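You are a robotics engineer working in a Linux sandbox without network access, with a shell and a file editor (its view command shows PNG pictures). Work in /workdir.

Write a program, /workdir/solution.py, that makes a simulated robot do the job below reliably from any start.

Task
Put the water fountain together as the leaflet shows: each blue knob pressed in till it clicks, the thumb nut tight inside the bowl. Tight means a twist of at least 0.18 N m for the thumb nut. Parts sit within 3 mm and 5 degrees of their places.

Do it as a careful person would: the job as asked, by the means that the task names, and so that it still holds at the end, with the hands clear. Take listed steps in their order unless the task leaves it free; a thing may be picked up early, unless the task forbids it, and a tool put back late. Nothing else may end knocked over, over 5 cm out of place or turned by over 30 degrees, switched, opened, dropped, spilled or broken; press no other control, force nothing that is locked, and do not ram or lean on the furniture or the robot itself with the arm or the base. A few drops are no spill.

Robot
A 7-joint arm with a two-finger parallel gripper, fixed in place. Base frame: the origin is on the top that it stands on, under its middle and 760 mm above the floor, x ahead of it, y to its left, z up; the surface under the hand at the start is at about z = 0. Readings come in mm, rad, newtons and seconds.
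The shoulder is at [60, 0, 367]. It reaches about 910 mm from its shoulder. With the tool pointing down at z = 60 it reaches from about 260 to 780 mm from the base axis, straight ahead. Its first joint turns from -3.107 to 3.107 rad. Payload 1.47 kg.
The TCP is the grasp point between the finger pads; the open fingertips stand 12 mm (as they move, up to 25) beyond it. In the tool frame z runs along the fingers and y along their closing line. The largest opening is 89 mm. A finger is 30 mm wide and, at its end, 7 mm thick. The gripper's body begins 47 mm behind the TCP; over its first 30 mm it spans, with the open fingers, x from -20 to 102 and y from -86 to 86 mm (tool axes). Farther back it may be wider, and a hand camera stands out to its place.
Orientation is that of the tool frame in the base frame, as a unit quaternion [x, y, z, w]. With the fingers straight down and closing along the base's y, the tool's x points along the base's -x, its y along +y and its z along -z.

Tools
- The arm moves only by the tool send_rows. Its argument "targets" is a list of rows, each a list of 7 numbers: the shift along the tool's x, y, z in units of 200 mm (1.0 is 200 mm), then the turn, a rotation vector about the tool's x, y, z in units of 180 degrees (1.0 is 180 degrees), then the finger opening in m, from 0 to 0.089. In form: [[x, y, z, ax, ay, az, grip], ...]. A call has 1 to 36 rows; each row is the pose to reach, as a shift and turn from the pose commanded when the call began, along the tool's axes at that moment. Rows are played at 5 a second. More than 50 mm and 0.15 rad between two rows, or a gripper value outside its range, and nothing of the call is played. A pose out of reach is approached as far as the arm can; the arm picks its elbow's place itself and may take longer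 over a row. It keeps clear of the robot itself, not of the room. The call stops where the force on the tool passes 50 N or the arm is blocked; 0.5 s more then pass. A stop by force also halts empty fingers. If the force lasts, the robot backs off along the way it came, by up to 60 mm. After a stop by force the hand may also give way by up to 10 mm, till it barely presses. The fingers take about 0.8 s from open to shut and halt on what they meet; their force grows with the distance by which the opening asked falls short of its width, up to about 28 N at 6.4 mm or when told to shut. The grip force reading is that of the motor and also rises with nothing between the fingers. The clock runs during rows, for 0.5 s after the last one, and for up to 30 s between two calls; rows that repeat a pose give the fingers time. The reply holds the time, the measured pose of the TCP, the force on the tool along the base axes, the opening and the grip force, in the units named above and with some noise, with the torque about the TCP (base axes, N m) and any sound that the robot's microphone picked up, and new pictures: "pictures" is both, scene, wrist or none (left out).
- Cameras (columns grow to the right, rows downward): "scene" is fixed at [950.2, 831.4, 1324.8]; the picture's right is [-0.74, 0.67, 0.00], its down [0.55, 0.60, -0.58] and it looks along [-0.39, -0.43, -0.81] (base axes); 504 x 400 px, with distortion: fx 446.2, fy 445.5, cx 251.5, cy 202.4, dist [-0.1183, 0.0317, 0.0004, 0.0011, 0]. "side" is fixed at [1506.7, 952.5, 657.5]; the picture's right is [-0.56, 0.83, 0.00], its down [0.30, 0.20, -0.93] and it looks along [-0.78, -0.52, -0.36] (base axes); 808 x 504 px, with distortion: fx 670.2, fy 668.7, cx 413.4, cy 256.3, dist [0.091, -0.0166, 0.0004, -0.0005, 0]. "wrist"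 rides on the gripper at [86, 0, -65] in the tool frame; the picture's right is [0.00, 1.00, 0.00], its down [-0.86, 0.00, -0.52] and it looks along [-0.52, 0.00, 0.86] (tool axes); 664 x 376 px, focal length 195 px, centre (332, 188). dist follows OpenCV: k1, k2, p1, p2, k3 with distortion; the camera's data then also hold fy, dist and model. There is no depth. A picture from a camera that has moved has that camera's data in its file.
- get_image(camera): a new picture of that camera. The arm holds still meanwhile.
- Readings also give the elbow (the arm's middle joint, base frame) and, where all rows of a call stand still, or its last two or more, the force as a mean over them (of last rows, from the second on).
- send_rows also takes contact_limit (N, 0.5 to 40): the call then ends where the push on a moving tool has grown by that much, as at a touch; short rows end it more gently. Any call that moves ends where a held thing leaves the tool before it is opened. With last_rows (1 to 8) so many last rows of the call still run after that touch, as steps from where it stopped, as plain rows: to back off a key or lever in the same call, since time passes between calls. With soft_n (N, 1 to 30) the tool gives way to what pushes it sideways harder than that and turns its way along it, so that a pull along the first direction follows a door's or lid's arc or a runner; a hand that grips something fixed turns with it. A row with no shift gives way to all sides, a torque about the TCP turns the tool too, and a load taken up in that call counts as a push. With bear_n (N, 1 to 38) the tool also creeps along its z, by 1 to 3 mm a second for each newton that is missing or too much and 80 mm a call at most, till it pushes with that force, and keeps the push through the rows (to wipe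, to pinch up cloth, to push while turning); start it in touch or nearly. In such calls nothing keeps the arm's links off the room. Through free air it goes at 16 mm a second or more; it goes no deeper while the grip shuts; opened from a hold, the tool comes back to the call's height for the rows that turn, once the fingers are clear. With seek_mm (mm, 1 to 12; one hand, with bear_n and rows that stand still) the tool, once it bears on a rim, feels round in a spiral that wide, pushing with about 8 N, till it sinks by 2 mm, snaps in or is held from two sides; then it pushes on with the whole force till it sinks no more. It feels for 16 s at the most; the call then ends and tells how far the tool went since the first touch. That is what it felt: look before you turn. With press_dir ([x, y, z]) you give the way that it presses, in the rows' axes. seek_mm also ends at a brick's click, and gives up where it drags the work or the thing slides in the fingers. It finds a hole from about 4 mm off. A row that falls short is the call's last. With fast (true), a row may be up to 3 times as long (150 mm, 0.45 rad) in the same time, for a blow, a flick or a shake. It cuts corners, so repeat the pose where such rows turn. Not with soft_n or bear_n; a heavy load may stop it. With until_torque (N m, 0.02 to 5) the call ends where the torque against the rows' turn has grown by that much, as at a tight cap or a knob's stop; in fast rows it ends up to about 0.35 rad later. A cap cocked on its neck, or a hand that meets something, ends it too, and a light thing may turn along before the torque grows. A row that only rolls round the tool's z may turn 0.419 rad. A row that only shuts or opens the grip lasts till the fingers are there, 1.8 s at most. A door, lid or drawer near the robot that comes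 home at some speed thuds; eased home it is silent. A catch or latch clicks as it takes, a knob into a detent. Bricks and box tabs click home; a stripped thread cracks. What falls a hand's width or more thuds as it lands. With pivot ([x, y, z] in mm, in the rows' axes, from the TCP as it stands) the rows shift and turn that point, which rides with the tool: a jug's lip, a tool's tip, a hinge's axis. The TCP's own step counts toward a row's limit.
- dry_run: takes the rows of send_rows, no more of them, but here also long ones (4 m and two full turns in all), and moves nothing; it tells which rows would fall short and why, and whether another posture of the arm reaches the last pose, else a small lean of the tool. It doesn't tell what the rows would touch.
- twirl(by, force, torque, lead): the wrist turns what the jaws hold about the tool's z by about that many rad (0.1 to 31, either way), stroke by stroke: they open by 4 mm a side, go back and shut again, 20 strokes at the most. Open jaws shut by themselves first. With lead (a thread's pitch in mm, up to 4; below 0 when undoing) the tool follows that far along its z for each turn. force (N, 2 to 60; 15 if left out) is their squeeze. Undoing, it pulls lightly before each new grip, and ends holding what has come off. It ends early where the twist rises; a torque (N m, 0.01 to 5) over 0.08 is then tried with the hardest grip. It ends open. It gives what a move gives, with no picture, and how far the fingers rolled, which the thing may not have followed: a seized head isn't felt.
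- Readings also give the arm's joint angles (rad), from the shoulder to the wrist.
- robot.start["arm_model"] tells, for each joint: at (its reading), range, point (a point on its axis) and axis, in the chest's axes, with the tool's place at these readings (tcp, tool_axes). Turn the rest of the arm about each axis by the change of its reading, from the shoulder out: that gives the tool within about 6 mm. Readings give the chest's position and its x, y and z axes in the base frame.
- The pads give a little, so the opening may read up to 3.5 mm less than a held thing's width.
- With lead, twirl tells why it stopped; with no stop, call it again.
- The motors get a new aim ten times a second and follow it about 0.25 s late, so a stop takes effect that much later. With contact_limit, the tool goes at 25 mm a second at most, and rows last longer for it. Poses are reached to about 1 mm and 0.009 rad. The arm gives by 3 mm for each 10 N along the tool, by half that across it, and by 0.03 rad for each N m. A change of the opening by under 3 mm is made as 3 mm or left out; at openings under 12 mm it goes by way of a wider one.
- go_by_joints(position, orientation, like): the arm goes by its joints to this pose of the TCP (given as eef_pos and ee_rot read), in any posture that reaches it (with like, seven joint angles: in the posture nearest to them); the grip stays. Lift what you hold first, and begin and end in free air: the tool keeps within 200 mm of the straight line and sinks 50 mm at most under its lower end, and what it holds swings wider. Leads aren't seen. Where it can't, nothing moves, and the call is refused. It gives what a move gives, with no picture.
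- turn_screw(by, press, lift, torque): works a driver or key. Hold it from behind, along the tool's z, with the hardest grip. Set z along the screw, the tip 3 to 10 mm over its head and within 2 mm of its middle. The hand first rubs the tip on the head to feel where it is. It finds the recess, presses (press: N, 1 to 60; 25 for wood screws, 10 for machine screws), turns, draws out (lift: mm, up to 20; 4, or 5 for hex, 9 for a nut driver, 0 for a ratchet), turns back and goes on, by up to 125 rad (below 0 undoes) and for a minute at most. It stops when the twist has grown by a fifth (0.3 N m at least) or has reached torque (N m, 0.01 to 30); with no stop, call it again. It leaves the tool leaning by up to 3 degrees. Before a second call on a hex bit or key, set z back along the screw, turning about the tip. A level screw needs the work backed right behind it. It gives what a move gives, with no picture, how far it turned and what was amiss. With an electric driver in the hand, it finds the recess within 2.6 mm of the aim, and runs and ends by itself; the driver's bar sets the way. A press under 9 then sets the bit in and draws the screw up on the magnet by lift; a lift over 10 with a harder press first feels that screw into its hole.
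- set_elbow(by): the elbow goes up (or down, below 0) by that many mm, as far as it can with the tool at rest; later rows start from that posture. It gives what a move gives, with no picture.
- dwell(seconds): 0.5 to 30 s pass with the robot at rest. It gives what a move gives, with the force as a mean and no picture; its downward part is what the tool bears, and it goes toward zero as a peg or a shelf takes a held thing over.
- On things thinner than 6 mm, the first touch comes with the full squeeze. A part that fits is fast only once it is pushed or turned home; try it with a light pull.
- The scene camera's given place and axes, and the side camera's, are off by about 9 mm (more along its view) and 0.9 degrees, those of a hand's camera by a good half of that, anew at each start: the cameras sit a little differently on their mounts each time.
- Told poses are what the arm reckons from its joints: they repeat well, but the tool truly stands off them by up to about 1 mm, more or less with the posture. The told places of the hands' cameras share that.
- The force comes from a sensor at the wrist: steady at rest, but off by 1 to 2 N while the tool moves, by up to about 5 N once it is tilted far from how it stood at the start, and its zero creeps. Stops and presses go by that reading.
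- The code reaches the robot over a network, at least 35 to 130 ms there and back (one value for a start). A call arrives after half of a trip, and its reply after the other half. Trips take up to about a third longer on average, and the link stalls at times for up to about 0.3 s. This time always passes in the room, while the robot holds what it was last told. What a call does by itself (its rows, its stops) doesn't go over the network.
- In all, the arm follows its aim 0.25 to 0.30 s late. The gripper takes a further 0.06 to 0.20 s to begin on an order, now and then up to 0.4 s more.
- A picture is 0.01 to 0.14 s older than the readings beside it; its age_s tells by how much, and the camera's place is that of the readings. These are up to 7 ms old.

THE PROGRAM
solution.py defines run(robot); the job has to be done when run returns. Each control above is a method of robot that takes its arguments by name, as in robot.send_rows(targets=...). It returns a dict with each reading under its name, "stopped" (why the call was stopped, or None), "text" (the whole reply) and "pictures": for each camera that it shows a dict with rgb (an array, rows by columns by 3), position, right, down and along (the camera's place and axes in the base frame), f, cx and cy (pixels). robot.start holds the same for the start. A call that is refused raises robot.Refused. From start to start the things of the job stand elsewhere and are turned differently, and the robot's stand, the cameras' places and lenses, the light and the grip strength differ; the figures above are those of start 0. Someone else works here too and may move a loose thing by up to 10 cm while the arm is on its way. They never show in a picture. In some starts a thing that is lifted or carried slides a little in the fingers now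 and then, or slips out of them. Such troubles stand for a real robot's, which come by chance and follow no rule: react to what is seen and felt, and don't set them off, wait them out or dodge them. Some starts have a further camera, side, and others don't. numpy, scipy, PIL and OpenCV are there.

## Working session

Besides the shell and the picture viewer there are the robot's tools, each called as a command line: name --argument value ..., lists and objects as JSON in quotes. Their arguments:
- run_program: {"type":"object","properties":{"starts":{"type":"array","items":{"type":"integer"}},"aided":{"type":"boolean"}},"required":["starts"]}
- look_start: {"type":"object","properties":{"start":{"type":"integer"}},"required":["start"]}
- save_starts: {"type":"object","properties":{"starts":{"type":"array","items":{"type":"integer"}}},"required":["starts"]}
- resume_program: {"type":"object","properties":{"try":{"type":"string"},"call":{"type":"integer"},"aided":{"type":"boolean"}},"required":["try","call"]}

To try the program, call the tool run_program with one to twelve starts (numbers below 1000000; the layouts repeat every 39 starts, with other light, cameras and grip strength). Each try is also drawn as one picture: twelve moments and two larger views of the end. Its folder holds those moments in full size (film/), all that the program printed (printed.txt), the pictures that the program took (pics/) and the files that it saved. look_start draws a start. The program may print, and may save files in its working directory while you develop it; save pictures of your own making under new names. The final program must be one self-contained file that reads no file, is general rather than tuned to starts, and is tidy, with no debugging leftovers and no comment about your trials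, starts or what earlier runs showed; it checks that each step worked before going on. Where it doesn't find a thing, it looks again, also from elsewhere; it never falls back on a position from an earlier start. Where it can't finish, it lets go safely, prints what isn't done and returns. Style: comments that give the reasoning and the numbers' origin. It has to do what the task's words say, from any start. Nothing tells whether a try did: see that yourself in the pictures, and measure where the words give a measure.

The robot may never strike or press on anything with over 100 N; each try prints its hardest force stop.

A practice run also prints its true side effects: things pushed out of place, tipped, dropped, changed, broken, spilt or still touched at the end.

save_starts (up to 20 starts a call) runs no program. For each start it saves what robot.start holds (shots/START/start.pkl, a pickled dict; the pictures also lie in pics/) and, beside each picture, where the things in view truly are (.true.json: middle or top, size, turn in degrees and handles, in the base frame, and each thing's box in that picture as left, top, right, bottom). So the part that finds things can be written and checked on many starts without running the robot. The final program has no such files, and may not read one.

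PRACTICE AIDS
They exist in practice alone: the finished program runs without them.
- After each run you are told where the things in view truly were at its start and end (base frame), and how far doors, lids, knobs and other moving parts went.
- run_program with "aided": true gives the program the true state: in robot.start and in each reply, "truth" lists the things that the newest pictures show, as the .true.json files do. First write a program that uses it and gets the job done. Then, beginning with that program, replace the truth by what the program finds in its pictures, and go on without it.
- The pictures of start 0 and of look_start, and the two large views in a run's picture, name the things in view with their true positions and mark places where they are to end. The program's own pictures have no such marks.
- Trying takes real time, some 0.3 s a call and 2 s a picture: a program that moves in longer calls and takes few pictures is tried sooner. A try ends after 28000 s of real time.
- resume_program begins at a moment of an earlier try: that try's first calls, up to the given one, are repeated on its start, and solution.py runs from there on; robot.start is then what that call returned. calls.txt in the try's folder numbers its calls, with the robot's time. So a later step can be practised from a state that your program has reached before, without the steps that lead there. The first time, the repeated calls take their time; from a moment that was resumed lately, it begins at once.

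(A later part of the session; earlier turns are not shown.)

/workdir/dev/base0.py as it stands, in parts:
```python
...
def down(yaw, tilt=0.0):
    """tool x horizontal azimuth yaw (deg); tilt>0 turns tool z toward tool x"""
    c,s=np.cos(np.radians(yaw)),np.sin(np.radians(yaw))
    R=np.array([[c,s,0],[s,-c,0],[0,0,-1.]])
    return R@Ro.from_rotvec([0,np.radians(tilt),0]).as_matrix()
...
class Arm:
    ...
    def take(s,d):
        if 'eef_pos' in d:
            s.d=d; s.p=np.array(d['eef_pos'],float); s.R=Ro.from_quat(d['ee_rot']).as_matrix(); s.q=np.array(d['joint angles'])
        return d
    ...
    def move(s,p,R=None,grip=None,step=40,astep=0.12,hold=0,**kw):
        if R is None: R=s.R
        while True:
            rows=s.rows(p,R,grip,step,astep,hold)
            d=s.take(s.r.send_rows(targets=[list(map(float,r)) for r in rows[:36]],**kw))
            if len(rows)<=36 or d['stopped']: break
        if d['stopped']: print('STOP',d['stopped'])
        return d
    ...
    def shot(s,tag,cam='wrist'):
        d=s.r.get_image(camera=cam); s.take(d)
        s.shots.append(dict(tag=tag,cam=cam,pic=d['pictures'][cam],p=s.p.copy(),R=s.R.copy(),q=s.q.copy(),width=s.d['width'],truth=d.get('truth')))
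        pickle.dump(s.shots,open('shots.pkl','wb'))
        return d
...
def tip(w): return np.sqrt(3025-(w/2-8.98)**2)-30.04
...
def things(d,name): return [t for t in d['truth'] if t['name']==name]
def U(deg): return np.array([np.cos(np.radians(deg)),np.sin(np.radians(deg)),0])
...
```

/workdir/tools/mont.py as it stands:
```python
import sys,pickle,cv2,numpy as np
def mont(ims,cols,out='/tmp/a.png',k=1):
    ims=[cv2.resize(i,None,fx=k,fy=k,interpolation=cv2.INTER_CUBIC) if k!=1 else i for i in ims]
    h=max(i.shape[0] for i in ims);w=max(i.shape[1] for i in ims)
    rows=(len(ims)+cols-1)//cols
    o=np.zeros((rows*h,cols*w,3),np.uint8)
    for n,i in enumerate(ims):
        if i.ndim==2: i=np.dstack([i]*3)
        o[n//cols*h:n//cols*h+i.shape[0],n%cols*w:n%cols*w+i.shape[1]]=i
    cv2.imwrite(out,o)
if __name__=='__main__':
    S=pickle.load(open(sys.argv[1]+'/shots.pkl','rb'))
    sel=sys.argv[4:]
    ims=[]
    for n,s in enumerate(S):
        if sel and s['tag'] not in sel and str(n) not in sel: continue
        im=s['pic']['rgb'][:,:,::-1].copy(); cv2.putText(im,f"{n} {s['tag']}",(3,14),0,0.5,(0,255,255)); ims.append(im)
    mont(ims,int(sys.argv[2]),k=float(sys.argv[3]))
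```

```bash
cd /workdir; cat > tools/pr.py <<'E'
import sys,re
t=open(sys.argv[1]+'/printed.txt').read()
t=re.sub(r"\{'name': '([a-z ]+)', 'centre': (\[.*?\]), 'size': \[.*?\], 'yaw': (.*?), 'tilt': (.*?), 'foot_top_z': \[.*?\]\}",r"<\1 \2 y\3 t\4>",t)
t=re.sub(r"<tap knob \[[^\]]*12\.0\] y\S+ t90>,? ?","",t)
t=re.sub(r'"joints allow a turn about the tool.s z of: \[.*?\]",? ?','',t)
t=t.replace('; the commanded pose is now the measured one','').replace('.0,',',').replace('.0]',']')
print(t)
E
python3 tools/pr.py runs/005_start2;  python3 -c "
import sys; sys.path.insert(0,'tools')
from mont import *
S=pickle.load(open('runs/005_start2/shots.pkl','rb'))
ims=[]
for s in S:
    if s['cam']=='wrist':
        im=s['pic']['rgb'][60:330,170:494,::-1].copy(); cv2.putText(im,s['tag'],(3,14),0,0.5,(0,255,255)); ims.append(im)
mont(ims,6)
"
```

```text
down: t=8.8 p=[424.4 -53.1  48.5] F=[-0.1, 0, -0.2] M=[-0.01, -0.01, 0] w=60.0 ff=0.2 []
shut: t=11.7 p=[424.  -53.   48.4] F=[0, -0.1, -0.2] M=[0.12, 0.04, -0.01] w=44.0 ff=27.7 ['mean force: [-0.18, -0.02, 0.56]', ]
up: t=16.1 p=[424.3 -52.  218.1] F=[0, -0.2, -3] M=[0.04, 0.01, 0.01] w=44.0 ff=27.2 ['mean force: [-0.12, -0.12, -3.04]', ]
[<tap cross [425, -52, 189] y151.0 t0>]
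[<tap cross [381, 150, 173] y-175.0 t0>]
STOP stopped in row 2: the force on the tool changed by as much as was asked; the commanded pose now lies on the row's line, as far along as the tool got
lower: t=22.8 p=[380.7 149.6 147.2] F=[-0.1, 0.1, -2.7] M=[-0.03, 0.01, 0.01] w=44.0 ff=28.0 ["stopped in row 2: the force on the tool changed by as much as was asked; the commanded pose now lies on the row's line, as far along as the tool got"]
[<tap cross [381, 150, 118] y-176.0 t0>]
bear: t=32.5 p=[380.8 149.2 147.2] F=[-1.9, 4.4, -1.7] M=[0.08, 0.02, -0.01] w=44.0 ff=27.7 ['mean force: [-1.44, -0.71, 5.11]', 'the tool went since the first touch: [0.1, -0.8, 0]', 'stopped in row 10: it sank and bears again, or is held from two sides']
[<tap cross [381, 150, 118] y-176.0 t1>] [<fountain foot [381, 150, 80] y94.0 t0>]
[<tap cross [380, 150, 118] y-176.0 t0>] [<fountain foot [381, 150, 80] y94.0 t0>]
kdown: t=48.8 p=[313.4 299.9  30.3] F=[-0.3, 0, 0] M=[0, -0.06, 0.02] w=35.5 ff=0.1 []
kshut: t=51.1 p=[313.7 299.4  30. ] F=[0, 0.2, 0.4] M=[-0.02, -0.05, 0.04] w=22.8 ff=28.2 ['mean force: [0.05, 0.01, 0.29]', ]
[<tap knob [296, 299, 271] y142.0 t90>, ]
axis [ 0.  0. -1.]
[<tap knob [289, 144, 160] y-90.0 t1>, ] [289.22 143.58 136.  ]
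STOP stopped in row 1: the force on the tool changed by as much as was asked; the commanded pose now lies on the row's line, as far along as the tool got
klower: t=65.0 p=[288.9 125.2 163.9] F=[0.2, 0.2, 0] M=[-0.06, 0.03, 0.03] w=22.8 ff=28.2 ["stopped in row 1: the force on the tool changed by as much as was asked; the commanded pose now lies on the row's line, as far along as the tool got"]
rest: t=66.5 p=[289.1 125.  164.1] F=[0.2, 0.4, -0.2] M=[-0.05, 0.02, 0.02] w=22.8 ff=27.6 ['mean force: [0.13, 0.29, -0.13]', ]
[<tap knob [289, 144, 148] y-90.0 t0>, ]
bear: t=79.8 p=[287.1 124.2 151.5] F=[-1.3, 0.1, 5.2] M=[0.08, 0.11, 0.05] w=22.8 ff=27.6 ['mean force: [-0.12, -0.41, 8.51]', 'the tool went since the first touch: [-1.5, -0.8, -4.1]', 'heard: snap', 'stopped in row 10: it sank and bears again, or is held from two sides']
rest: t=81.2 p=[287.1 124.2 151.5] F=[-1.5, -0.1, 5.3] M=[0.05, 0.13, 0.04] w=22.8 ff=28.4 ['mean force: [-1.46, -0.07, 5.21]', ]
[<tap knob [288, 144, 138] y-88.0 t4>, ] [<fountain foot [381, 150, 80] y94.0 t0>] [<tap cross [381, 150, 119] y-176.0 t4>]
[<tap knob [289, 144, 142] y-88.0 t0>, ]
kdown: t=97.3 p=[318.9 576.8  29.1] F=[0, 0, 0.2] M=[0, 0.01, 0] w=35.5 ff=0.1 []
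kshut: t=99.8 p=[318.7 576.7  29.1] F=[0, -0.1, 0.4] M=[0.03, 0.01, 0.01] w=22.8 ff=27.8 ['mean force: [-0.01, 0.02, 0.23]', ]
[<tap knob [289, 144, 142] y-88.0 t0>, <tap knob [329, 579, 271] y-78.0 t90>]
axis [-0.01  0.   -1.  ]
[<tap knob [289, 144, 142] y-88.0 t0>, <tap knob [388, 58, 161] y-110.0 t0>] [387.42  58.22 136.  ]
STOP stopped in row 1: the force on the tool changed by as much as was asked; the commanded pose now lies on the row's line, as far along as the tool got
klower: t=112.7 p=[381.2  41.3 150.8] F=[-0.2, 0.3, 1.3] M=[-0.02, 0.02, 0.04] w=22.8 ff=27.9 ["stopped in row 1: the force on the tool changed by as much as was asked; the commanded pose now lies on the row's line, as far along as the tool got"]
rest: t=114.1 p=[381.3  41.3 150.9] F=[0.1, 0.3, 1.3] M=[0, 0.02, 0.06] w=22.8 ff=27.9 ['mean force: [0.1, 0.28, 1.3]', ]
[<tap knob [289, 143, 143] y-88.0 t3>, <tap knob [387, 58, 140] y-110.0 t0>]
bear: t=131.2 p=[379.5  39.6 146.2] F=[0, 0.9, 4.9] M=[0.02, 0.09, 0.07] w=22.8 ff=27.4 ['mean force: [1.08, 0.57, 8.24]', 'the tool went since the first touch: [-1.7, -1.5, -4.1]', 'heard: snap', 'stopped in row 10: it sank and bears again, or is held from two sides']
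rest: t=132.7 p=[379.5  39.7 146.3] F=[0.1, 0.8, 5.3] M=[0.02, 0.04, 0.12] w=22.8 ff=27.4 ['mean force: [-0.18, 0.91, 5.33]', ]
[<tap knob [288, 143, 141] y-88.0 t4>, <tap knob [386, 57, 138] y-107.0 t4>] [<fountain foot [381, 150, 80] y94.0 t0>] [<tap cross [381, 150, 119] y-176.0 t4>]
[<tap knob [289, 144, 142] y-88.0 t0>, <tap knob [387, 58, 142] y-107.0 t0>]
```

View /tmp/a.png

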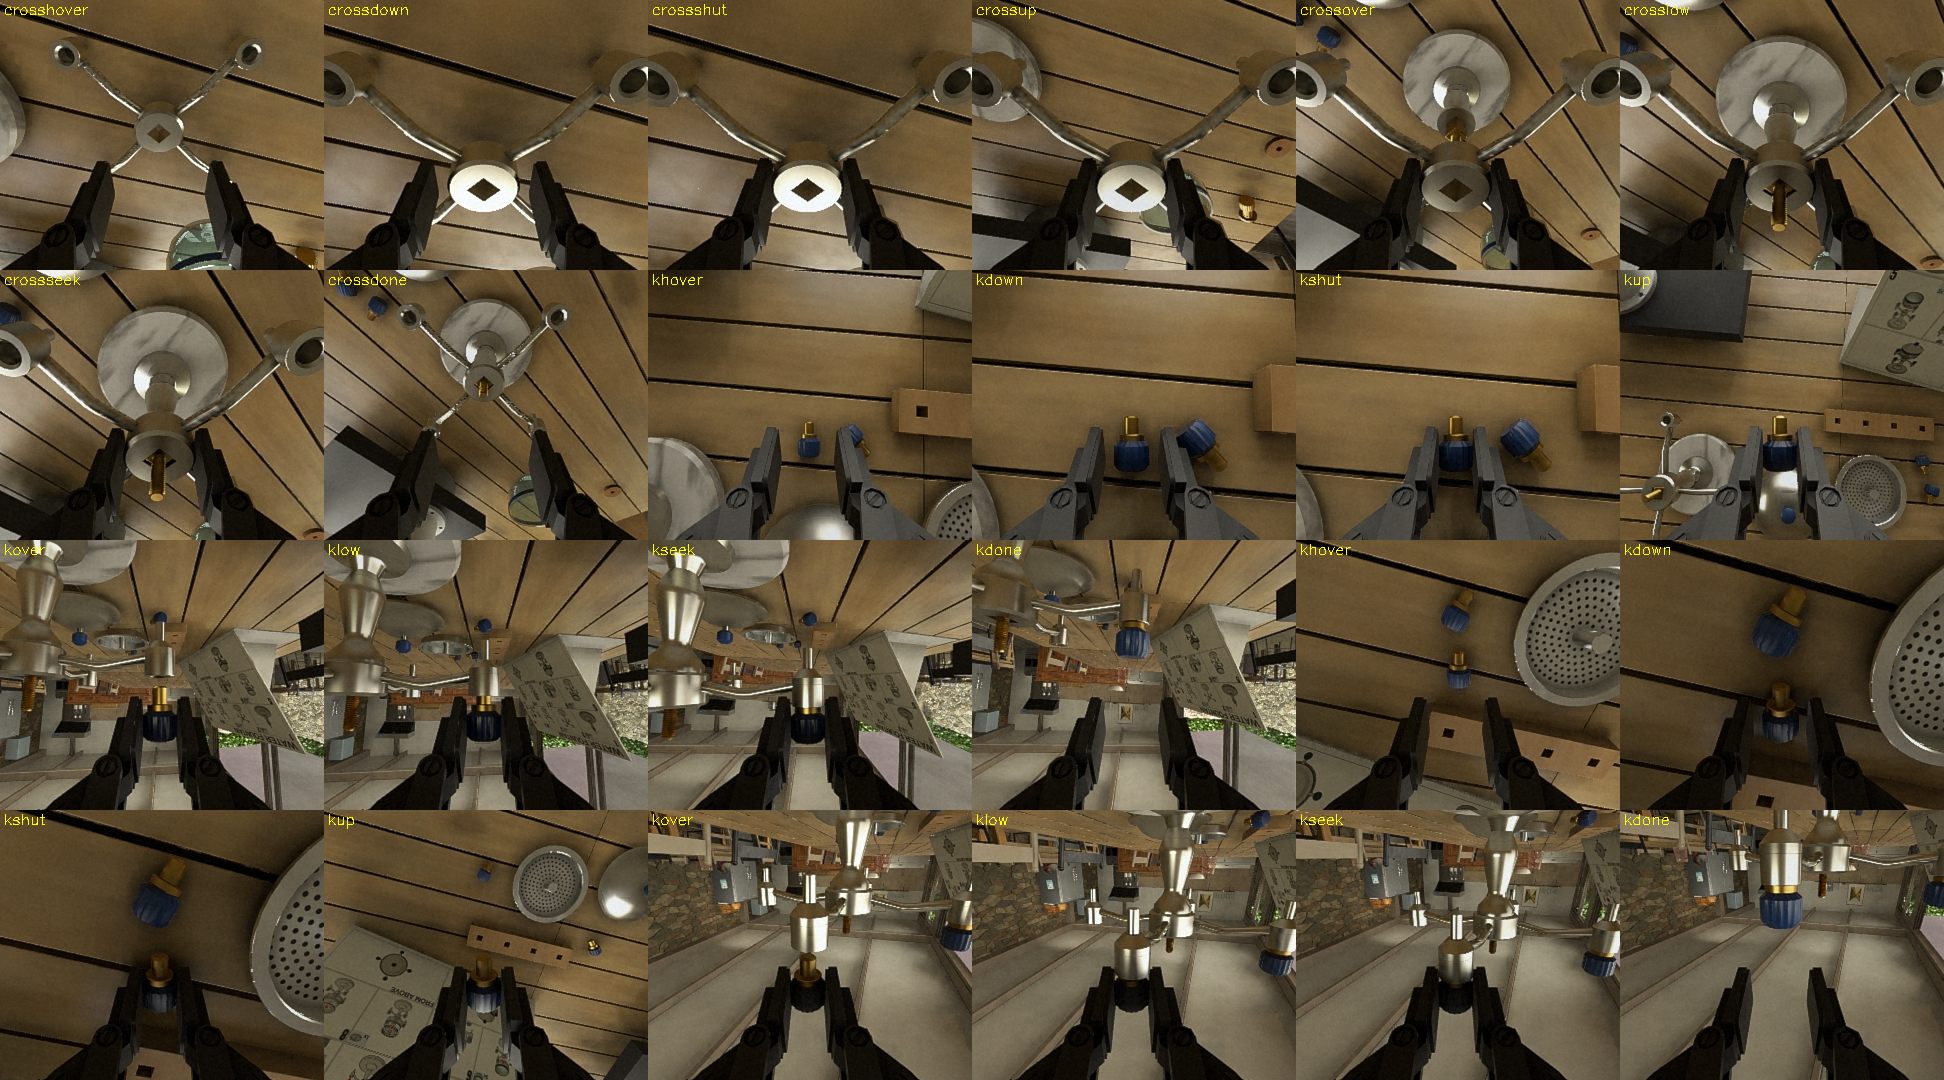

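```bash
cd /workdir; cat > solution.py <<'E'
import sys,os; sys.path.insert(0,'/workdir/dev')
from base0 import *
def run(robot):
    a=Arm(robot); a.grip=.036
    F=np.array([381,150,0.])
    a.move(a.p+Z*100)
    W=np.array([382,-336,0.]); R=down(-40)
    a.go(W+Z*250,R); a.move(W+Z*90,grip=56); a.snap('whover')
    a.move(W+Z*(1.5+tip(40)),R,contact_limit=6); a.say('wdown'); a.move(a.p,grip=0); a.say('wshut'); a.snap('wshut'); z=a.p[2]
    a.move(a.p+Z*220); d=a.snap('wup'); a.say('up')
    R=down(45+4); a.go(F+Z*260,R); a.move(F+Z*(z+168),R,hold=2); d=a.snap('wover'); print(things(d,'cork washer'))
    a.move(F+Z*(z+135),R,contact_limit=3); a.say('wlow'); d=a.snap('wlow'); print(things(d,'cork washer'))
    a.bear(8,seek=4); d=a.snap('wseek'); print(things(d,'cork washer'))
    a.move(a.p,grip=56); a.move(a.p+Z*100); d=a.snap('wdone'); print(things(d,'cork washer'))
    B=np.array([245,-180,0.]); R=down(-130); off=R[:,1]*62
    print('off',off)
    if off@B<0: off=-off
    a.go(B+off+Z*250,R); a.move(B+off+Z*130,R,grip=30); a.snap('bhover')
    a.move(B+off+Z*80,R,contact_limit=5); a.say('bdown'); a.snap('bdown'); a.move(a.p,grip=0); a.say('bshut'); d=a.snap('bshut'); print(things(d,'glass bowl'))
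    a.move(a.p+Z*200); d=a.snap('bup',n=4); a.say('up'); t=things(d,'glass bowl'); print(t); a.shot('s','side')
    loc=a.R.T@(np.array(t[0]['centre'])-a.p); print('loc',loc)
    R=down(-90+4); a.move(F+Z*(168+37.5)-R@loc,R,hold=2); d=a.snap('bover'); print(things(d,'glass bowl'))
    a.move(a.p-Z*26,R,contact_limit=3); a.say('blow'); d=a.snap('blow'); print(things(d,'glass bowl'))
    a.bear(6,seek=5); d=a.snap('bseek'); print(things(d,'glass bowl'))
    a.move(a.p,grip=30); a.move(a.p+Z*100); d=a.snap('bdone'); print(things(d,'glass bowl'))
    N=np.array([232,-362,15.5]); ax=U(215)*np.cos(.055)+Z*np.sin(.055); H=N-ax*14.5
    th=45; R=down(215,th+3); s=4; dd=(12.5-(15-s)*np.sin(np.radians(th)))/np.cos(np.radians(th))
    loc=np.array([-s,0,tip(28)-dd]); P=H-R@loc
    a.go(P*[1,1,0]+Z*300,R); a.move(P+Z*70,R,grip=48); a.snap('nhover')
    a.move(P,R,contact_limit=6); a.say('ndown'); a.snap('ndown')
    a.move(a.p,grip=0); a.say('nshut'); a.snap('nshut'); loc=a.R.T@(H-a.p); loc[1]=0; axl=a.R.T@ax
    a.move(a.p+Z*150); d=a.snap('nup',n=4); a.say('up'); print(things(d,'thumb nut'))
    R2=down(150,th-90); print('axis',R2@axl)
    S=np.array([450,-100,0.]); P=S+Z*39-R2@loc
    a.go(P+Z*120,R2); a.move(P+Z*10,R2); d=a.snap('nover'); print(things(d,'thumb nut'))
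    a.move(P-Z*4,R2,contact_limit=3); a.say('nlow'); a.move(a.p,grip=48); a.move(a.p+Z*120); d=a.snap('nset'); t=things(d,'thumb nut'); print(t)
    S=np.array(t[0]['centre'])*[1,1,0]; R=down(0)
    a.go(S+Z*160,R); a.move(S+Z*100,R); a.snap('n2hover'); a.move(S+Z*(29+tip(28)),R,contact_limit=6); a.move(a.p,grip=0); a.say('n2shut'); z=a.p[2]; a.snap('n2shut')
    a.move(a.p+Z*260); a.move(F+Z*(z+250),R); a.move(F+Z*(z+168),R,hold=2); d=a.snap('n2over'); print(things(d,'thumb nut'))
    a.move(F+Z*(z+145),R,contact_limit=3); a.say('n2low'); d=a.snap('n2low'); print(things(d,'thumb nut'))
    a.bear(5,rows=5); d=a.snap('n2bear'); print(things(d,'thumb nut'))
    for k in range(3):
        a.take(robot.twirl(by=12.56,force=20,torque=0.25,lead=1.5)); a.say('twirl'); d=a.snap('tw'); print(things(d,'thumb nut'),things(d,'fountain foot'),things(d,'glass bowl'))
        a.grip=a.d['width']/1000
E
sed -i 's/^def _snap(s,tag,pictures=.wrist.,n=2):/&\n    if s.d["finger_force"]<5: s.grip=min(.089,s.d["width"]\/1000)/' dev/base0.py; tail -2 runs/005_start2/calls.txt
```

```text
62 136.9 s send_rows
63 138.0 s send_rows
```

resume_program --try "runs/005_start2" --call 63 --aided true

```text
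start 2: the program ran to its end; ended at 429 s after 74 calls; force stops 0; side effects: none; picture: runs/006_start2/film.png
truly, at the start (base frame, mm): fountain foot middle [381.0, 150.0, 80.0], turned 94.0 degrees; tap cross middle [424.0, -53.0, 19.0], turned 151.0 degrees; cork washer middle [382.0, -336.0, 4.0], turned -137.0 degrees; glass bowl middle [245.0, -180.0, 38.0], turned 90.0 degrees; ice sieve middle [385.0, 475.0, 16.0], turned 90.0 degrees; domed lid middle [423.0, 323.0, 33.0], turned 94.0 degrees; tap knob middle [296.0, 346.0, 12.0], turned 47.0 degrees; tap knob middle [297.0, 298.0, 12.0], turned -175.0 degrees; tap knob middle [382.0, 591.0, 12.0], turned -15.0 degrees; tap knob middle [329.0, 579.0, 12.0], turned 14.0 degrees; thumb nut middle [232.0, -362.0, 16.0], turned 125.0 degrees
truly, at the end (base frame, mm): fountain foot middle [381.0, 150.0, 80.0], turned 94.0 degrees; tap cross middle [381.0, 150.0, 118.0], turned -177.0 degrees; cork washer middle [381.0, 149.0, 141.0], turned -50.0 degrees; glass bowl middle [381.0, 149.0, 183.0], turned 135.0 degrees; ice sieve middle [385.0, 475.0, 16.0], turned 90.0 degrees; domed lid middle [423.0, 323.0, 33.0], turned 94.0 degrees; tap knob middle [296.0, 346.0, 12.0], turned 47.0 degrees; tap knob middle [289.0, 144.0, 142.0], turned -89.0 degrees; tap knob middle [382.0, 591.0, 12.0], turned -15.0 degrees; tap knob middle [386.0, 58.0, 142.0], turned -108.0 degrees; thumb nut middle [381.0, 150.0, 175.0], turned 58.0 degrees; knob holder middle [260.0, 490.0, 10.0], turned 180.0 degrees
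, -0.9] M=[-0.06, 0.08, 0.0] w=30.0 ff=27.9 ["joints allow a turn about the tool's z of: [3.142, -3.491]", "stopped in row 1: the force on the tool changed by as much as was asked; the commanded pose now lies on the row's line, as far along as the tool got"]
[{'name': 'thumb nut', 'centre': [381.0, 150.0, 184.0], 'size': [36.0, 34.0, 49.0], 'yaw': 57.0, 'tilt': 1, 'foot_top_z': [159.0, 209.0]}]
bear: t=270.2 p=[381.7 149.8 211.5] F=[-1.4, -0.3, 2.8] M=[-0.08, 0.07, 0.0] w=30.0 ff=28.0 ['mean force: [-1.94, -0.49, 3.52]', "joints allow a turn about the tool's z of: [3.142, -3.491]"]
[{'name': 'thumb nut', 'centre': [381.0, 150.0, 182.0], 'size': [36.0, 34.0, 49.0], 'yaw': 57.0, 'tilt': 1, 'foot_top_z': [157.0, 207.0]}]
twirl: t=322.2 p=[381.3 149.8 208.9] F=[0.4, 0.1, -0.1] M=[-0.02, 0.06, 0.0] w=44.8 ff=0.0 ['mean force: [0.28, 0.03, -0.06]', 'fingers rolled: 12.566', 'strokes: 6']
[{'name': 'thumb nut', 'centre': [381.0, 150.0, 180.0], 'size': [36.0, 34.0, 49.0], 'yaw': 56.0, 'tilt': 0, 'foot_top_z': [155.0, 204.0]}] [{'name': 'fountain foot', 'centre': [381.0, 150.0, 80.0], 'size': [144.0, 144.0, 160.0], 'yaw': 94.0, 'tilt': 0, 'foot_top_z': [0.0, 160.0]}] [{'name': 'glass bowl', 'centre': [381.0, 150.0, 183.0], 'size': [128.0, 128.0, 75.0], 'yaw': 135.0, 'tilt': 0, 'foot_top_z': [145.0, 220.0]}]
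twirl: t=375.8 p=[380.4 149.5 205.7] F=[0.2, 0.3, 0.0] M=[-0.06, 0.03, 0.0] w=44.8 ff=0.0 ['mean force: [0.17, 0.16, 0.07]', 'fingers rolled: 12.566', 'strokes: 6']
[{'name': 'thumb nut', 'centre': [381.0, 150.0, 177.0], 'size': [36.0, 34.0, 49.0], 'yaw': 56.0, 'tilt': 0, 'foot_top_z': [153.0, 202.0]}] [{'name': 'fountain foot', 'centre': [381.0, 150.0, 80.0], 'size': [144.0, 144.0, 160.0], 'yaw': 94.0, 'tilt': 0, 'foot_top_z': [0.0, 160.0]}] [{'name': 'glass bowl', 'centre': [381.0, 150.0, 183.0], 'size': [128.0, 128.0, 75.0], 'yaw': 135.0, 'tilt': 0, 'foot_top_z': [145.0, 220.0]}]
twirl: t=428.1 p=[380.9 149.9 202.3] F=[0.1, -0.1, 0.1] M=[0.02, 0.01, 0.0] w=44.8 ff=0.1 ['mean force: [0.05, 0.01, 0.06]', 'fingers rolled: 12.566', 'strokes: 6']
[{'name': 'thumb nut', 'centre': [381.0, 150.0, 175.0], 'size': [36.0, 34.0, 49.0], 'yaw': 58.0, 'tilt': 0, 'foot_top_z': [150.0, 199.0]}] [{'name': 'fountain foot', 'centre': [381.0, 150.0, 80.0], 'size': [144.0, 144.0, 160.0], 'yaw': 94.0, 'tilt': 0, 'foot_top_z': [0.0, 160.0]}] [{'name': 'glass bowl', 'centre': [381.0, 149.0, 183.0], 'size': [128.0, 128.0, 75.0], 'yaw': 135.0, 'tilt': 0, 'foot_top_z': [145.0, 220.0]}]
```

```bash
cd /workdir; python3 tools/pr.py runs/006_start2 | cut -c1-260 | head -42;  python3 -c "
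import sys; sys.path.insert(0,'tools')
from mont import *
S=pickle.load(open('runs/006_start2/shots.pkl','rb'))
ims=[]
for s in S:
    if s['cam']=='wrist':
        im=s['pic']['rgb'][60:330,170:494,::-1].copy(); cv2.putText(im,s['tag'],(3,14),0,0.5,(0,255,255)); ims.append(im)
mont(ims[:30],6)
mont([s['pic']['rgb'][:,:,::-1] for s in S if s['tag'] in('bshut','bup','bover','bdone')],2,out='/tmp/b.png',k=1.4)
"; tail -3 runs/006_start2/calls.txt
```

```text
wdown: t=147.7 p=[ 382.4 -336.4   24.9] F=[0, 0, -0.2] M=[0, 0, 0.01] w=56.5 ff=0.0 []
wshut: t=149.4 p=[ 382.2 -336.2   24.7] F=[0, 0, 0.1] M=[0, -0.01, 0.01] w=41.5 ff=28.4 ['mean force: [0.06, -0.01, 0.19]', ]
up: t=153.5 p=[ 382.2 -336.   245.3] F=[0.2, 0.2, 0] M=[-0.03, 0.03, 0] w=41.5 ff=28.2 ['mean force: [0.1, 0.01, -0.23]', ]
[<cork washer [381, 150, 171] y-49.0 t0>]
STOP stopped in row 1: the force on the tool changed by as much as was asked; the commanded pose now lies on the row's line, as far along as the tool got
wlow: t=160.7 p=[381.2 150.2 161.6] F=[0, 0.1, 1] M=[-0.02, 0.03, 0.01] w=41.5 ff=27.5 ["stopped in row 1: the force on the tool changed by as much as was asked; the commanded pose now lies on the row's line, as far along as the tool got"]
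[<cork washer [381, 150, 141] y-49.0 t0>]
bear: t=168.8 p=[379.5 149.3 161.9] F=[1.6, -0.4, -0.4] M=[-0.02, -0.03, 0] w=41.5 ff=27.7 ['mean force: [-0.85, -1.19, 7.43]', 'the tool went since the first touch: [-2.2, -1.2, 0.1]', 'stopped in row 10: it sank and bears again, or is held from two sides']
[<cork washer [380, 149, 141] y-50.0 t0>]
[<cork washer [380, 150, 141] y-50.0 t0>]
off [-47.49  39.85   0.  ]
bdown: t=181.8 p=[ 292.6 -219.7   80.1] F=[0.1, 0.1, -0.1] M=[-0.01, 0.02, 0.01] w=29.5 ff=0.1 []
bshut: t=184.4 p=[ 292.2 -219.5   80.2] F=[-0.8, 0.2, 0.3] M=[0.02, 0.01, 0.03] w=5.2 ff=26.6 ['mean force: [-0.22, 0.21, 0.22]', ]
[<glass bowl [246, -180, 38] y90.0 t0>]
up: t=188.6 p=[ 291.7 -220.4  280.7] F=[0.1, -0.1, -2.8] M=[-0.09, -0.1, 0] w=5.2 ff=26.8 ['mean force: [0.08, 0, -2.91]', ]
[<glass bowl [245, -181, 237] y90.0 t1>]
loc [ 0.02 61.21 43.55]
[<glass bowl [381, 150, 205] y134.0 t1>]
STOP stopped in row 1: the force on the tool changed by as much as was asked; the commanded pose now lies on the row's line, as far along as the tool got
blow: t=195.1 p=[442.3 154.  225.4] F=[0, 0, -2.2] M=[0.04, -0.11, 0] w=5.2 ff=26.5 ["stopped in row 1: the force on the tool changed by as much as was asked; the commanded pose now lies on the row's line, as far along as the tool got"]
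[<glass bowl [381, 150, 183] y134.0 t0>]
bear: t=213.5 p=[444.8 150.  224.5] F=[-1.1, 7.2, 2.1] M=[0.35, 0.21, -0.43] w=5.2 ff=27.0 ['mean force: [0.05, 0.94, 3.19]', 'the tool went since the first touch: [1.8, -4.5, -0.4]']
[<glass bowl [384, 146, 184] y135.0 t4>]
[<glass bowl [381, 149, 183] y135.0 t0>]
ndown: t=229.4 p=[ 252.6 -347.5   29.5] F=[0.3, 0.2, -0.1] M=[-0.02, 0, 0.02] w=48.0 ff=0.0 []
nshut: t=231.7 p=[ 252.5 -347.4   29.7] F=[0.4, 0.2, 0] M=[-0.02, 0.01, 0.02] w=30.0 ff=27.8 ['mean force: [0.25, 0.17, 0.18]', ]
up: t=236.6 p=[ 252.8 -347.3  179.7] F=[0.3, 0.1, -1.3] M=[0.01, 0, 0] w=30.0 ff=27.1 ['mean force: [0.29, 0.17, -1.12]', ]
[<thumb nut [232, -362, 166] y125.0 t93>]
axis [-0.  0. -1.]
refused [436.55 -92.23 168.89] True [-0.21 -0.06 -0.    2.73 -2.49  0.36 -0.4 ] it found no way there; nothing moved
[<thumb nut [451, -101, 31] y57.0 t1>]
STOP stopped in row 1: the force on the tool changed by as much as was asked; the commanded pose now lies on the row's line, as far along as the tool got
nlow: t=243.3 p=[436.4 -93.5  50.5] F=[0.4, -0.1, -0.2] M=[0.03, 0.09, -0.02] w=30.0 ff=27.8 ["stopped in row 1: the force on the tool changed by as much as was asked; the commanded pose now lies on the row's line, as far along as the tool got"]
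[<thumb nut [450, -101, 25] y57.0 t0>]
n2shut: t=257.9 p=[ 449.5 -100.9   53.9] F=[0.4, 0.3, 0.3] M=[0.01, 0.02, 0.01] w=30.0 ff=28.1 ['mean force: [0.17, 0.25, 0.2]', ]
[<thumb nut [381, 150, 193] y56.0 t0>]
STOP stopped in row 1: the force on the tool changed by as much as was asked; the commanded pose now lies on the row's line, as far along as the tool got
n2low: t=267.4 p=[381.1 149.6 213. ] F=[-0.5, 0.1, -0.9] M=[-0.06, 0.08, 0] w=30.0 ff=27.9 ["stopped in row 1: the force on the tool changed by as much as was asked; the commanded pose now lies on the row's line, as far along as the tool got"]
[<thumb nut [381, 150, 184] y57.0 t1>]
bear: t=270.2 p=[381.7 149.8 211.5] F=[-1.4, -0.3, 2.8] M=[-0.08, 0.07, 0] w=30.0 ff=28.0 ['mean force: [-1.94, -0.49, 3.52]', ]
[<thumb nut [381, 150, 182] y57.0 t1>]
twirl: t=322.2 p=[381.3 149.8 208.9] F=[0.4, 0.1, -0.1] M=[-0.02, 0.06, 0] w=44.8 ff=0.0 ['mean force: [0.28, 0.03, -0.06]', 'fingers rolled: 12.566', 'strokes: 6']
134 376.9 s send_rows
135 428.1 s twirl
136 429.2 s send_rows
```

View /tmp/a.png

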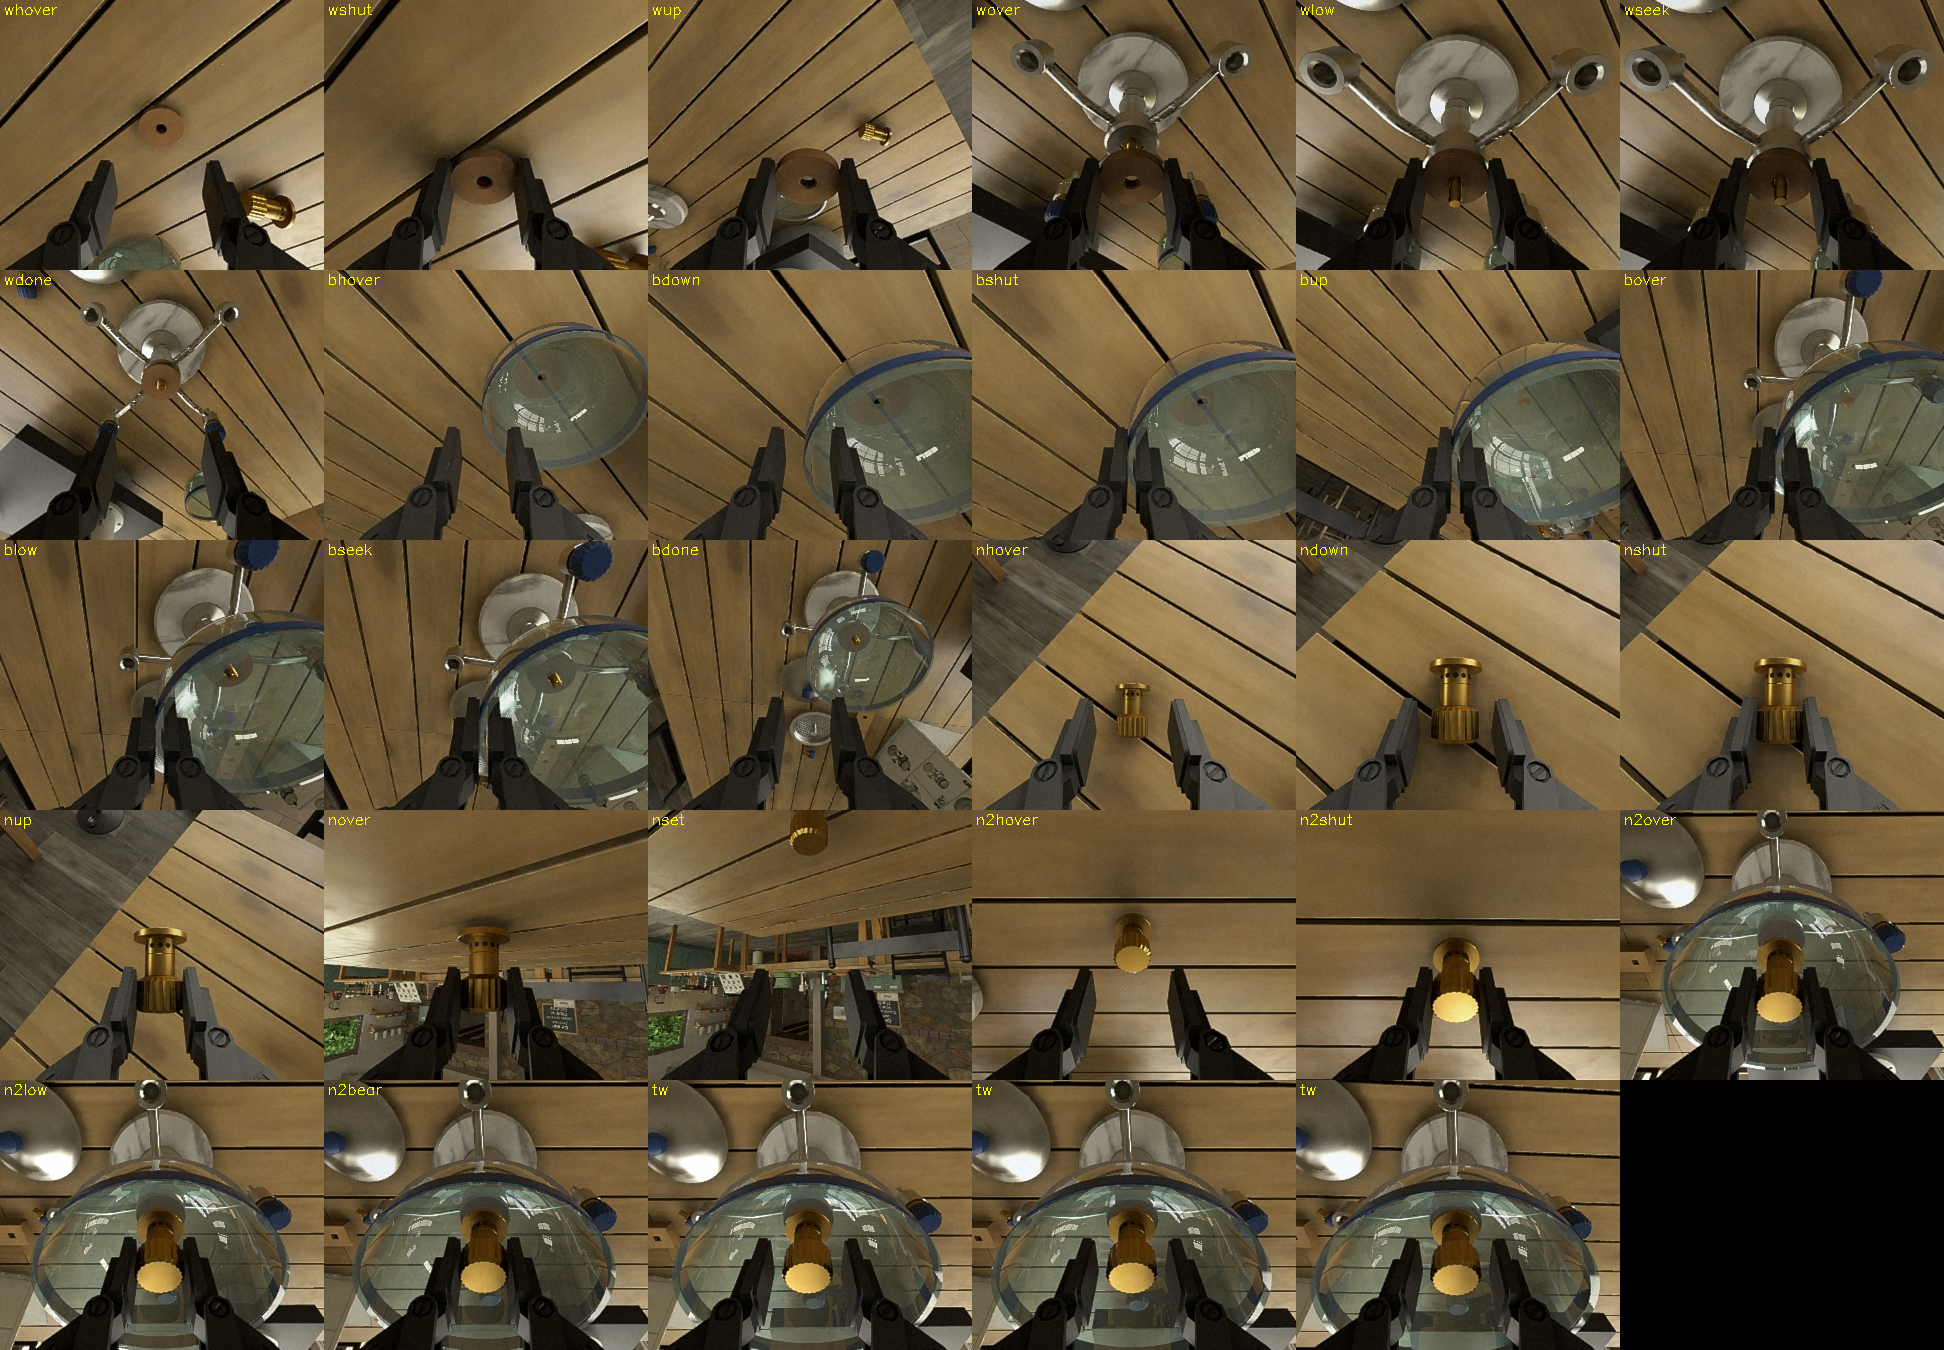

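View /tmp/b.png

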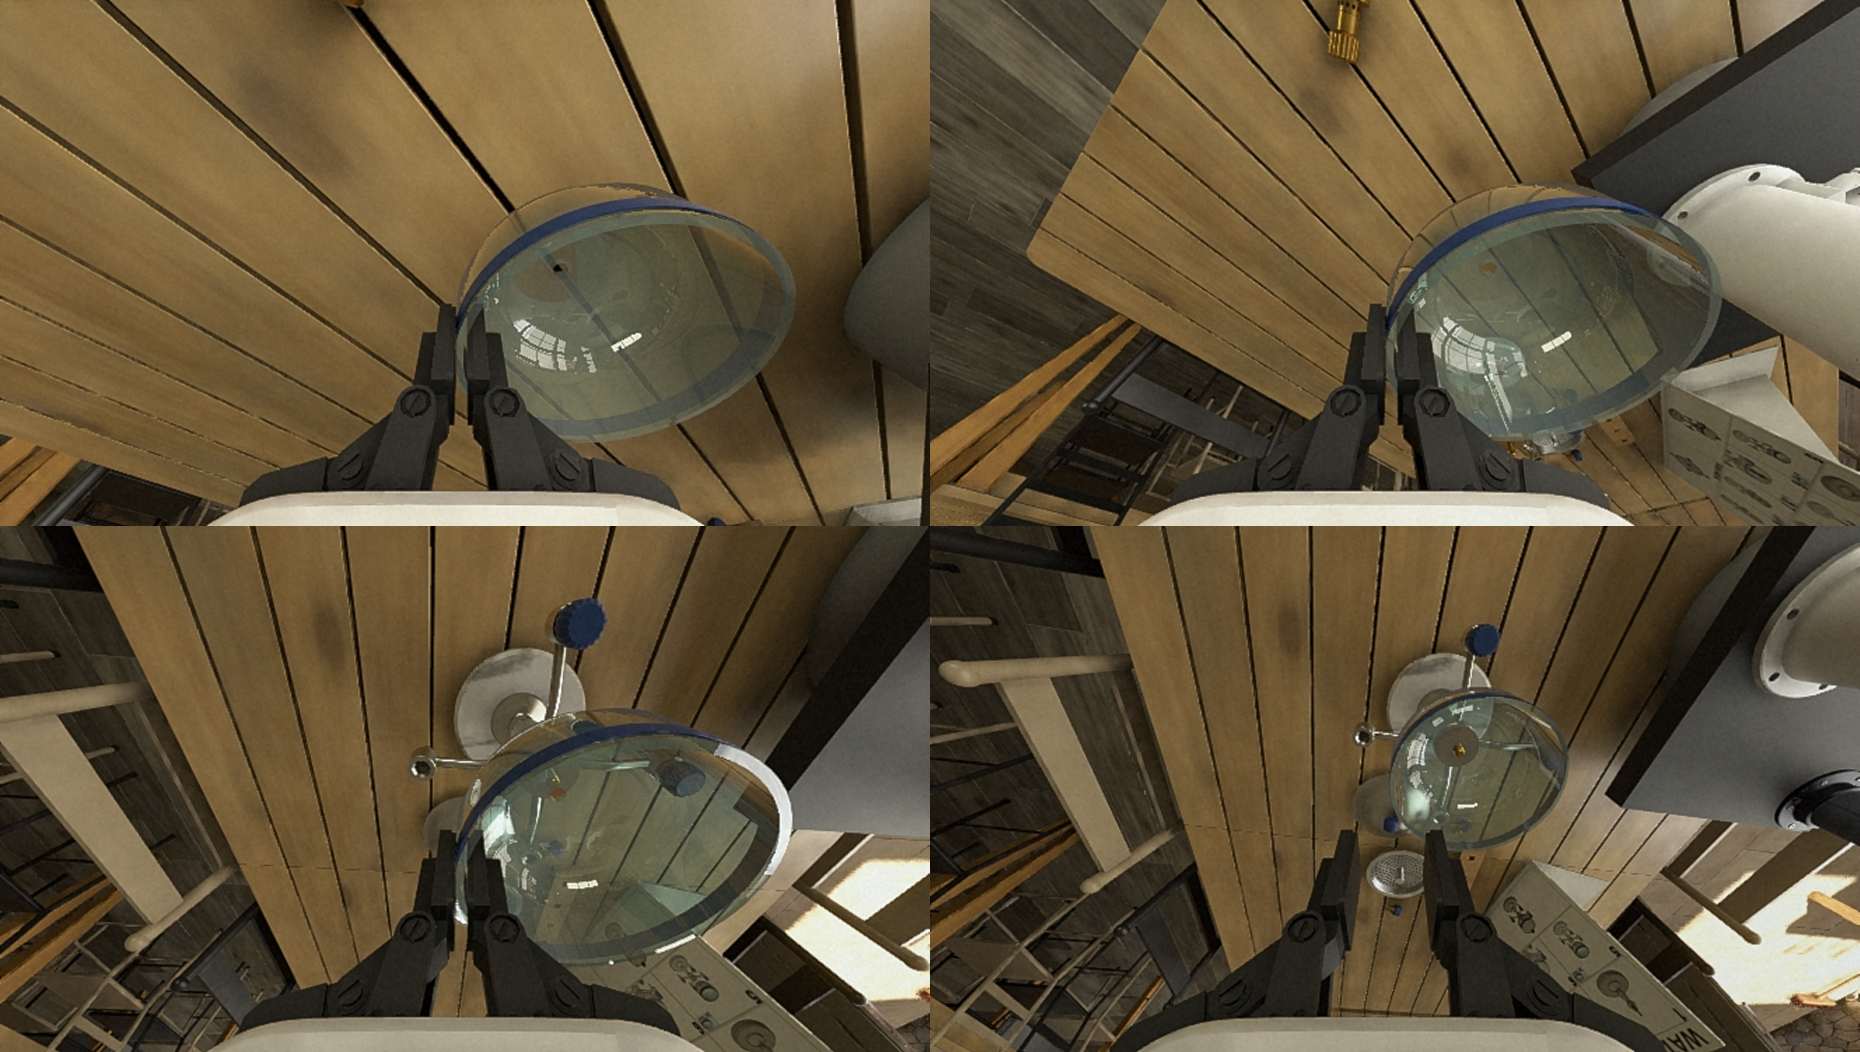

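```bash
cd /workdir; cat > solution.py <<'E'
import sys,os; sys.path.insert(0,'/workdir/dev')
from base0 import *
def run(robot):
    a=Arm(robot); a.grip=.045
    F=np.array([381,150,0.])
    def st(d): print(things(d,'thumb nut'),things(d,'fountain foot'),things(d,'glass bowl'),things(d,'tap cross'))
    for k in range(3):
        r=a.take(robot.twirl(by=12.56,force=20,torque=0.25,lead=1.25)); a.say('twirl'); print(r.keys()); d=a.snap('tw'); st(d)
        if r['stopped']: break
    a.move(a.p,grip=0); a.take(robot.dwell(seconds=1)); a.say('grip')
    for tq in (.2,.3,.4):
        R0=a.R.copy()
        a.take(robot.send_rows(targets=[[0,0,0,0,0,.02*k/np.pi,0] for k in range(1,31)],until_torque=tq)); a.say('turn'); print(Ro.from_matrix(R0.T@a.R).as_rotvec())
        a.take(robot.dwell(seconds=1)); a.say('hold'); st(a.snap('t'))
    a.move(a.p,grip=45); a.move(a.p+Z*120); a.snap('nutdone')
    S=np.array([385,475,0.]); R=down(50)
    a.go(S+Z*300,R); a.move(S+Z*110,R,grip=40); a.snap('shover'); a.move(S+Z*(12+25),R,contact_limit=6); a.move(a.p,grip=0); a.say('sshut'); a.snap('sshut'); z=a.p[2]
    a.move(a.p+Z*270); d=a.snap('sup',n=4); a.say('up'); a.move(F+Z*(z+235),R); d=a.snap('sover'); print(things(d,'ice sieve'))
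    a.move(F+Z*(z+190),R,contact_limit=3); a.say('slow'); d=a.snap('slow'); print(things(d,'ice sieve'))
    a.move(a.p,grip=40); a.move(a.p+Z*100); d=a.snap('sdone'); print(things(d,'ice sieve'))
    S=np.array([423,323,0.]); R=down(40)
    a.move(S+Z*330,R); a.move(S+Z*140,R,grip=45); a.snap('lhover'); a.move(S+Z*(44+25),R,contact_limit=6); a.move(a.p,grip=0); a.say('lshut'); a.snap('lshut'); z=a.p[2]
    a.move(a.p+Z*270); d=a.snap('lup',n=4); a.say('up'); a.move(F+Z*(z+250),R); d=a.snap('lover'); print(things(d,'domed lid'))
    a.move(F+Z*(z+205),R,contact_limit=3); a.say('llow'); d=a.snap('llow'); print(things(d,'domed lid'))
    a.move(a.p,grip=45); a.move(a.p+Z*100); d=a.snap('ldone'); print(things(d,'domed lid'))
    a.go([560,150,330],down(0,-30)); a.view([381,150,200],0,200,-45,'final')
E
```

```text
(no output)
```

resume_program --try "runs/006_start2" --call 136 --aided true

```text
start 2: the program ran to its end; ended at 524 s after 49 calls; force stops 0; side effects: none; picture: runs/007_start2/film.png
truly, at the start (base frame, mm): fountain foot middle [381.0, 150.0, 80.0], turned 94.0 degrees; tap cross middle [424.0, -53.0, 19.0], turned 151.0 degrees; cork washer middle [382.0, -336.0, 4.0], turned -137.0 degrees; glass bowl middle [245.0, -180.0, 38.0], turned 90.0 degrees; ice sieve middle [385.0, 475.0, 16.0], turned 90.0 degrees; domed lid middle [423.0, 323.0, 33.0], turned 94.0 degrees; tap knob middle [296.0, 346.0, 12.0], turned 47.0 degrees; tap knob middle [297.0, 298.0, 12.0], turned -175.0 degrees; tap knob middle [382.0, 591.0, 12.0], turned -15.0 degrees; tap knob middle [329.0, 579.0, 12.0], turned 14.0 degrees; thumb nut middle [232.0, -362.0, 16.0], turned 125.0 degrees
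truly, at the end (base frame, mm): fountain foot middle [381.0, 150.0, 80.0], turned 94.0 degrees; tap cross middle [381.0, 150.0, 118.0], turned -176.0 degrees; cork washer middle [380.0, 149.0, 141.0], turned -50.0 degrees; glass bowl middle [380.0, 149.0, 182.0], turned 133.0 degrees; ice sieve middle [380.0, 150.0, 220.0], turned 88.0 degrees; domed lid middle [381.0, 150.0, 248.0], turned 90.0 degrees; tap knob middle [296.0, 346.0, 12.0], turned 47.0 degrees; tap knob middle [289.0, 144.0, 142.0], turned -88.0 degrees; tap knob middle [382.0, 591.0, 12.0], turned -15.0 degrees; tap knob middle [387.0, 58.0, 142.0], turned -108.0 degrees; thumb nut middle [381.0, 150.0, 174.0], turned 44.0 degrees
 "joints allow a turn about the tool's z of: [3.491, -3.665]"]
up: t=481.6 p=[384.2 474.9 307.4] F=[0.2, -0.1, -0.8] M=[0.02, 0.02, 0.01] w=16.0 ff=27.9 ['mean force: [0.12, -0.07, -1.01]', "joints allow a turn about the tool's z of: [3.142, -3.316]"]
[{'name': 'ice sieve', 'centre': [381.0, 151.0, 250.0], 'size': [132.0, 132.0, 32.0], 'yaw': 90.0, 'tilt': 0, 'foot_top_z': [234.0, 267.0]}]
STOP stopped in row 2: the force on the tool changed by as much as was asked; the commanded pose now lies on the row's line, as far along as the tool got
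slow: t=487.0 p=[382.  150.2 253.6] F=[0.0, 0.1, -1.0] M=[-0.01, -0.01, 0.01] w=16.0 ff=27.8 ["joints allow a turn about the tool's z of: [3.665, -3.491]", "stopped in row 2: the force on the tool changed by as much as was asked; the commanded pose now lies on the row's line, as far along as the tool got"]
[{'name': 'ice sieve', 'centre': [382.0, 150.0, 233.0], 'size': [132.0, 132.0, 32.0], 'yaw': 89.0, 'tilt': 4, 'foot_top_z': [210.0, 256.0]}]
[{'name': 'ice sieve', 'centre': [380.0, 149.0, 220.0], 'size': [132.0, 132.0, 32.0], 'yaw': 89.0, 'tilt': 0, 'foot_top_z': [204.0, 236.0]}]
lshut: t=503.7 p=[422.9 323.3  68.7] F=[0.2, 0.1, 0.2] M=[0.01, -0.03, -0.01] w=23.5 ff=27.6 ['mean force: [0.11, 0.08, 0.14]', "joints allow a turn about the tool's z of: [3.665, -3.84]"]
up: t=508.4 p=[423.8 324.4 338.5] F=[0.0, 0.0, -1.1] M=[0.0, -0.01, 0.0] w=23.5 ff=28.1 ['mean force: [0.09, 0.06, -1.12]', "joints allow a turn about the tool's z of: [2.967, -2.967]"]
[{'name': 'domed lid', 'centre': [381.0, 150.0, 284.0], 'size': [132.0, 132.0, 65.0], 'yaw': 94.0, 'tilt': 1, 'foot_top_z': [250.0, 317.0]}]
STOP stopped in row 2: the force on the tool changed by as much as was asked; the commanded pose now lies on the row's line, as far along as the tool got
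llow: t=513.7 p=[381.6 149.7 284.5] F=[-0.3, 0.0, 1.2] M=[0.01, 0.1, 0.0] w=23.5 ff=27.5 ["joints allow a turn about the tool's z of: [3.491, -3.665]", "stopped in row 2: the force on the tool changed by as much as was asked; the commanded pose now lies on the row's line, as far along as the tool got"]
[{'name': 'domed lid', 'centre': [381.0, 150.0, 251.0], 'size': [132.0, 132.0, 65.0], 'yaw': 90.0, 'tilt': 2, 'foot_top_z': [216.0, 286.0]}]
[{'name': 'domed lid', 'centre': [381.0, 150.0, 248.0], 'size': [132.0, 132.0, 65.0], 'yaw': 90.0, 'tilt': 0, 'foot_top_z': [216.0, 281.0]}]
final [468.5 149.7 263.1] err [ 0.03 -0.3  -0.19] [-0.02 -0.08  0.26] [0.23 0.59 0.02 1.46 0.17 1.85 0.23]
```

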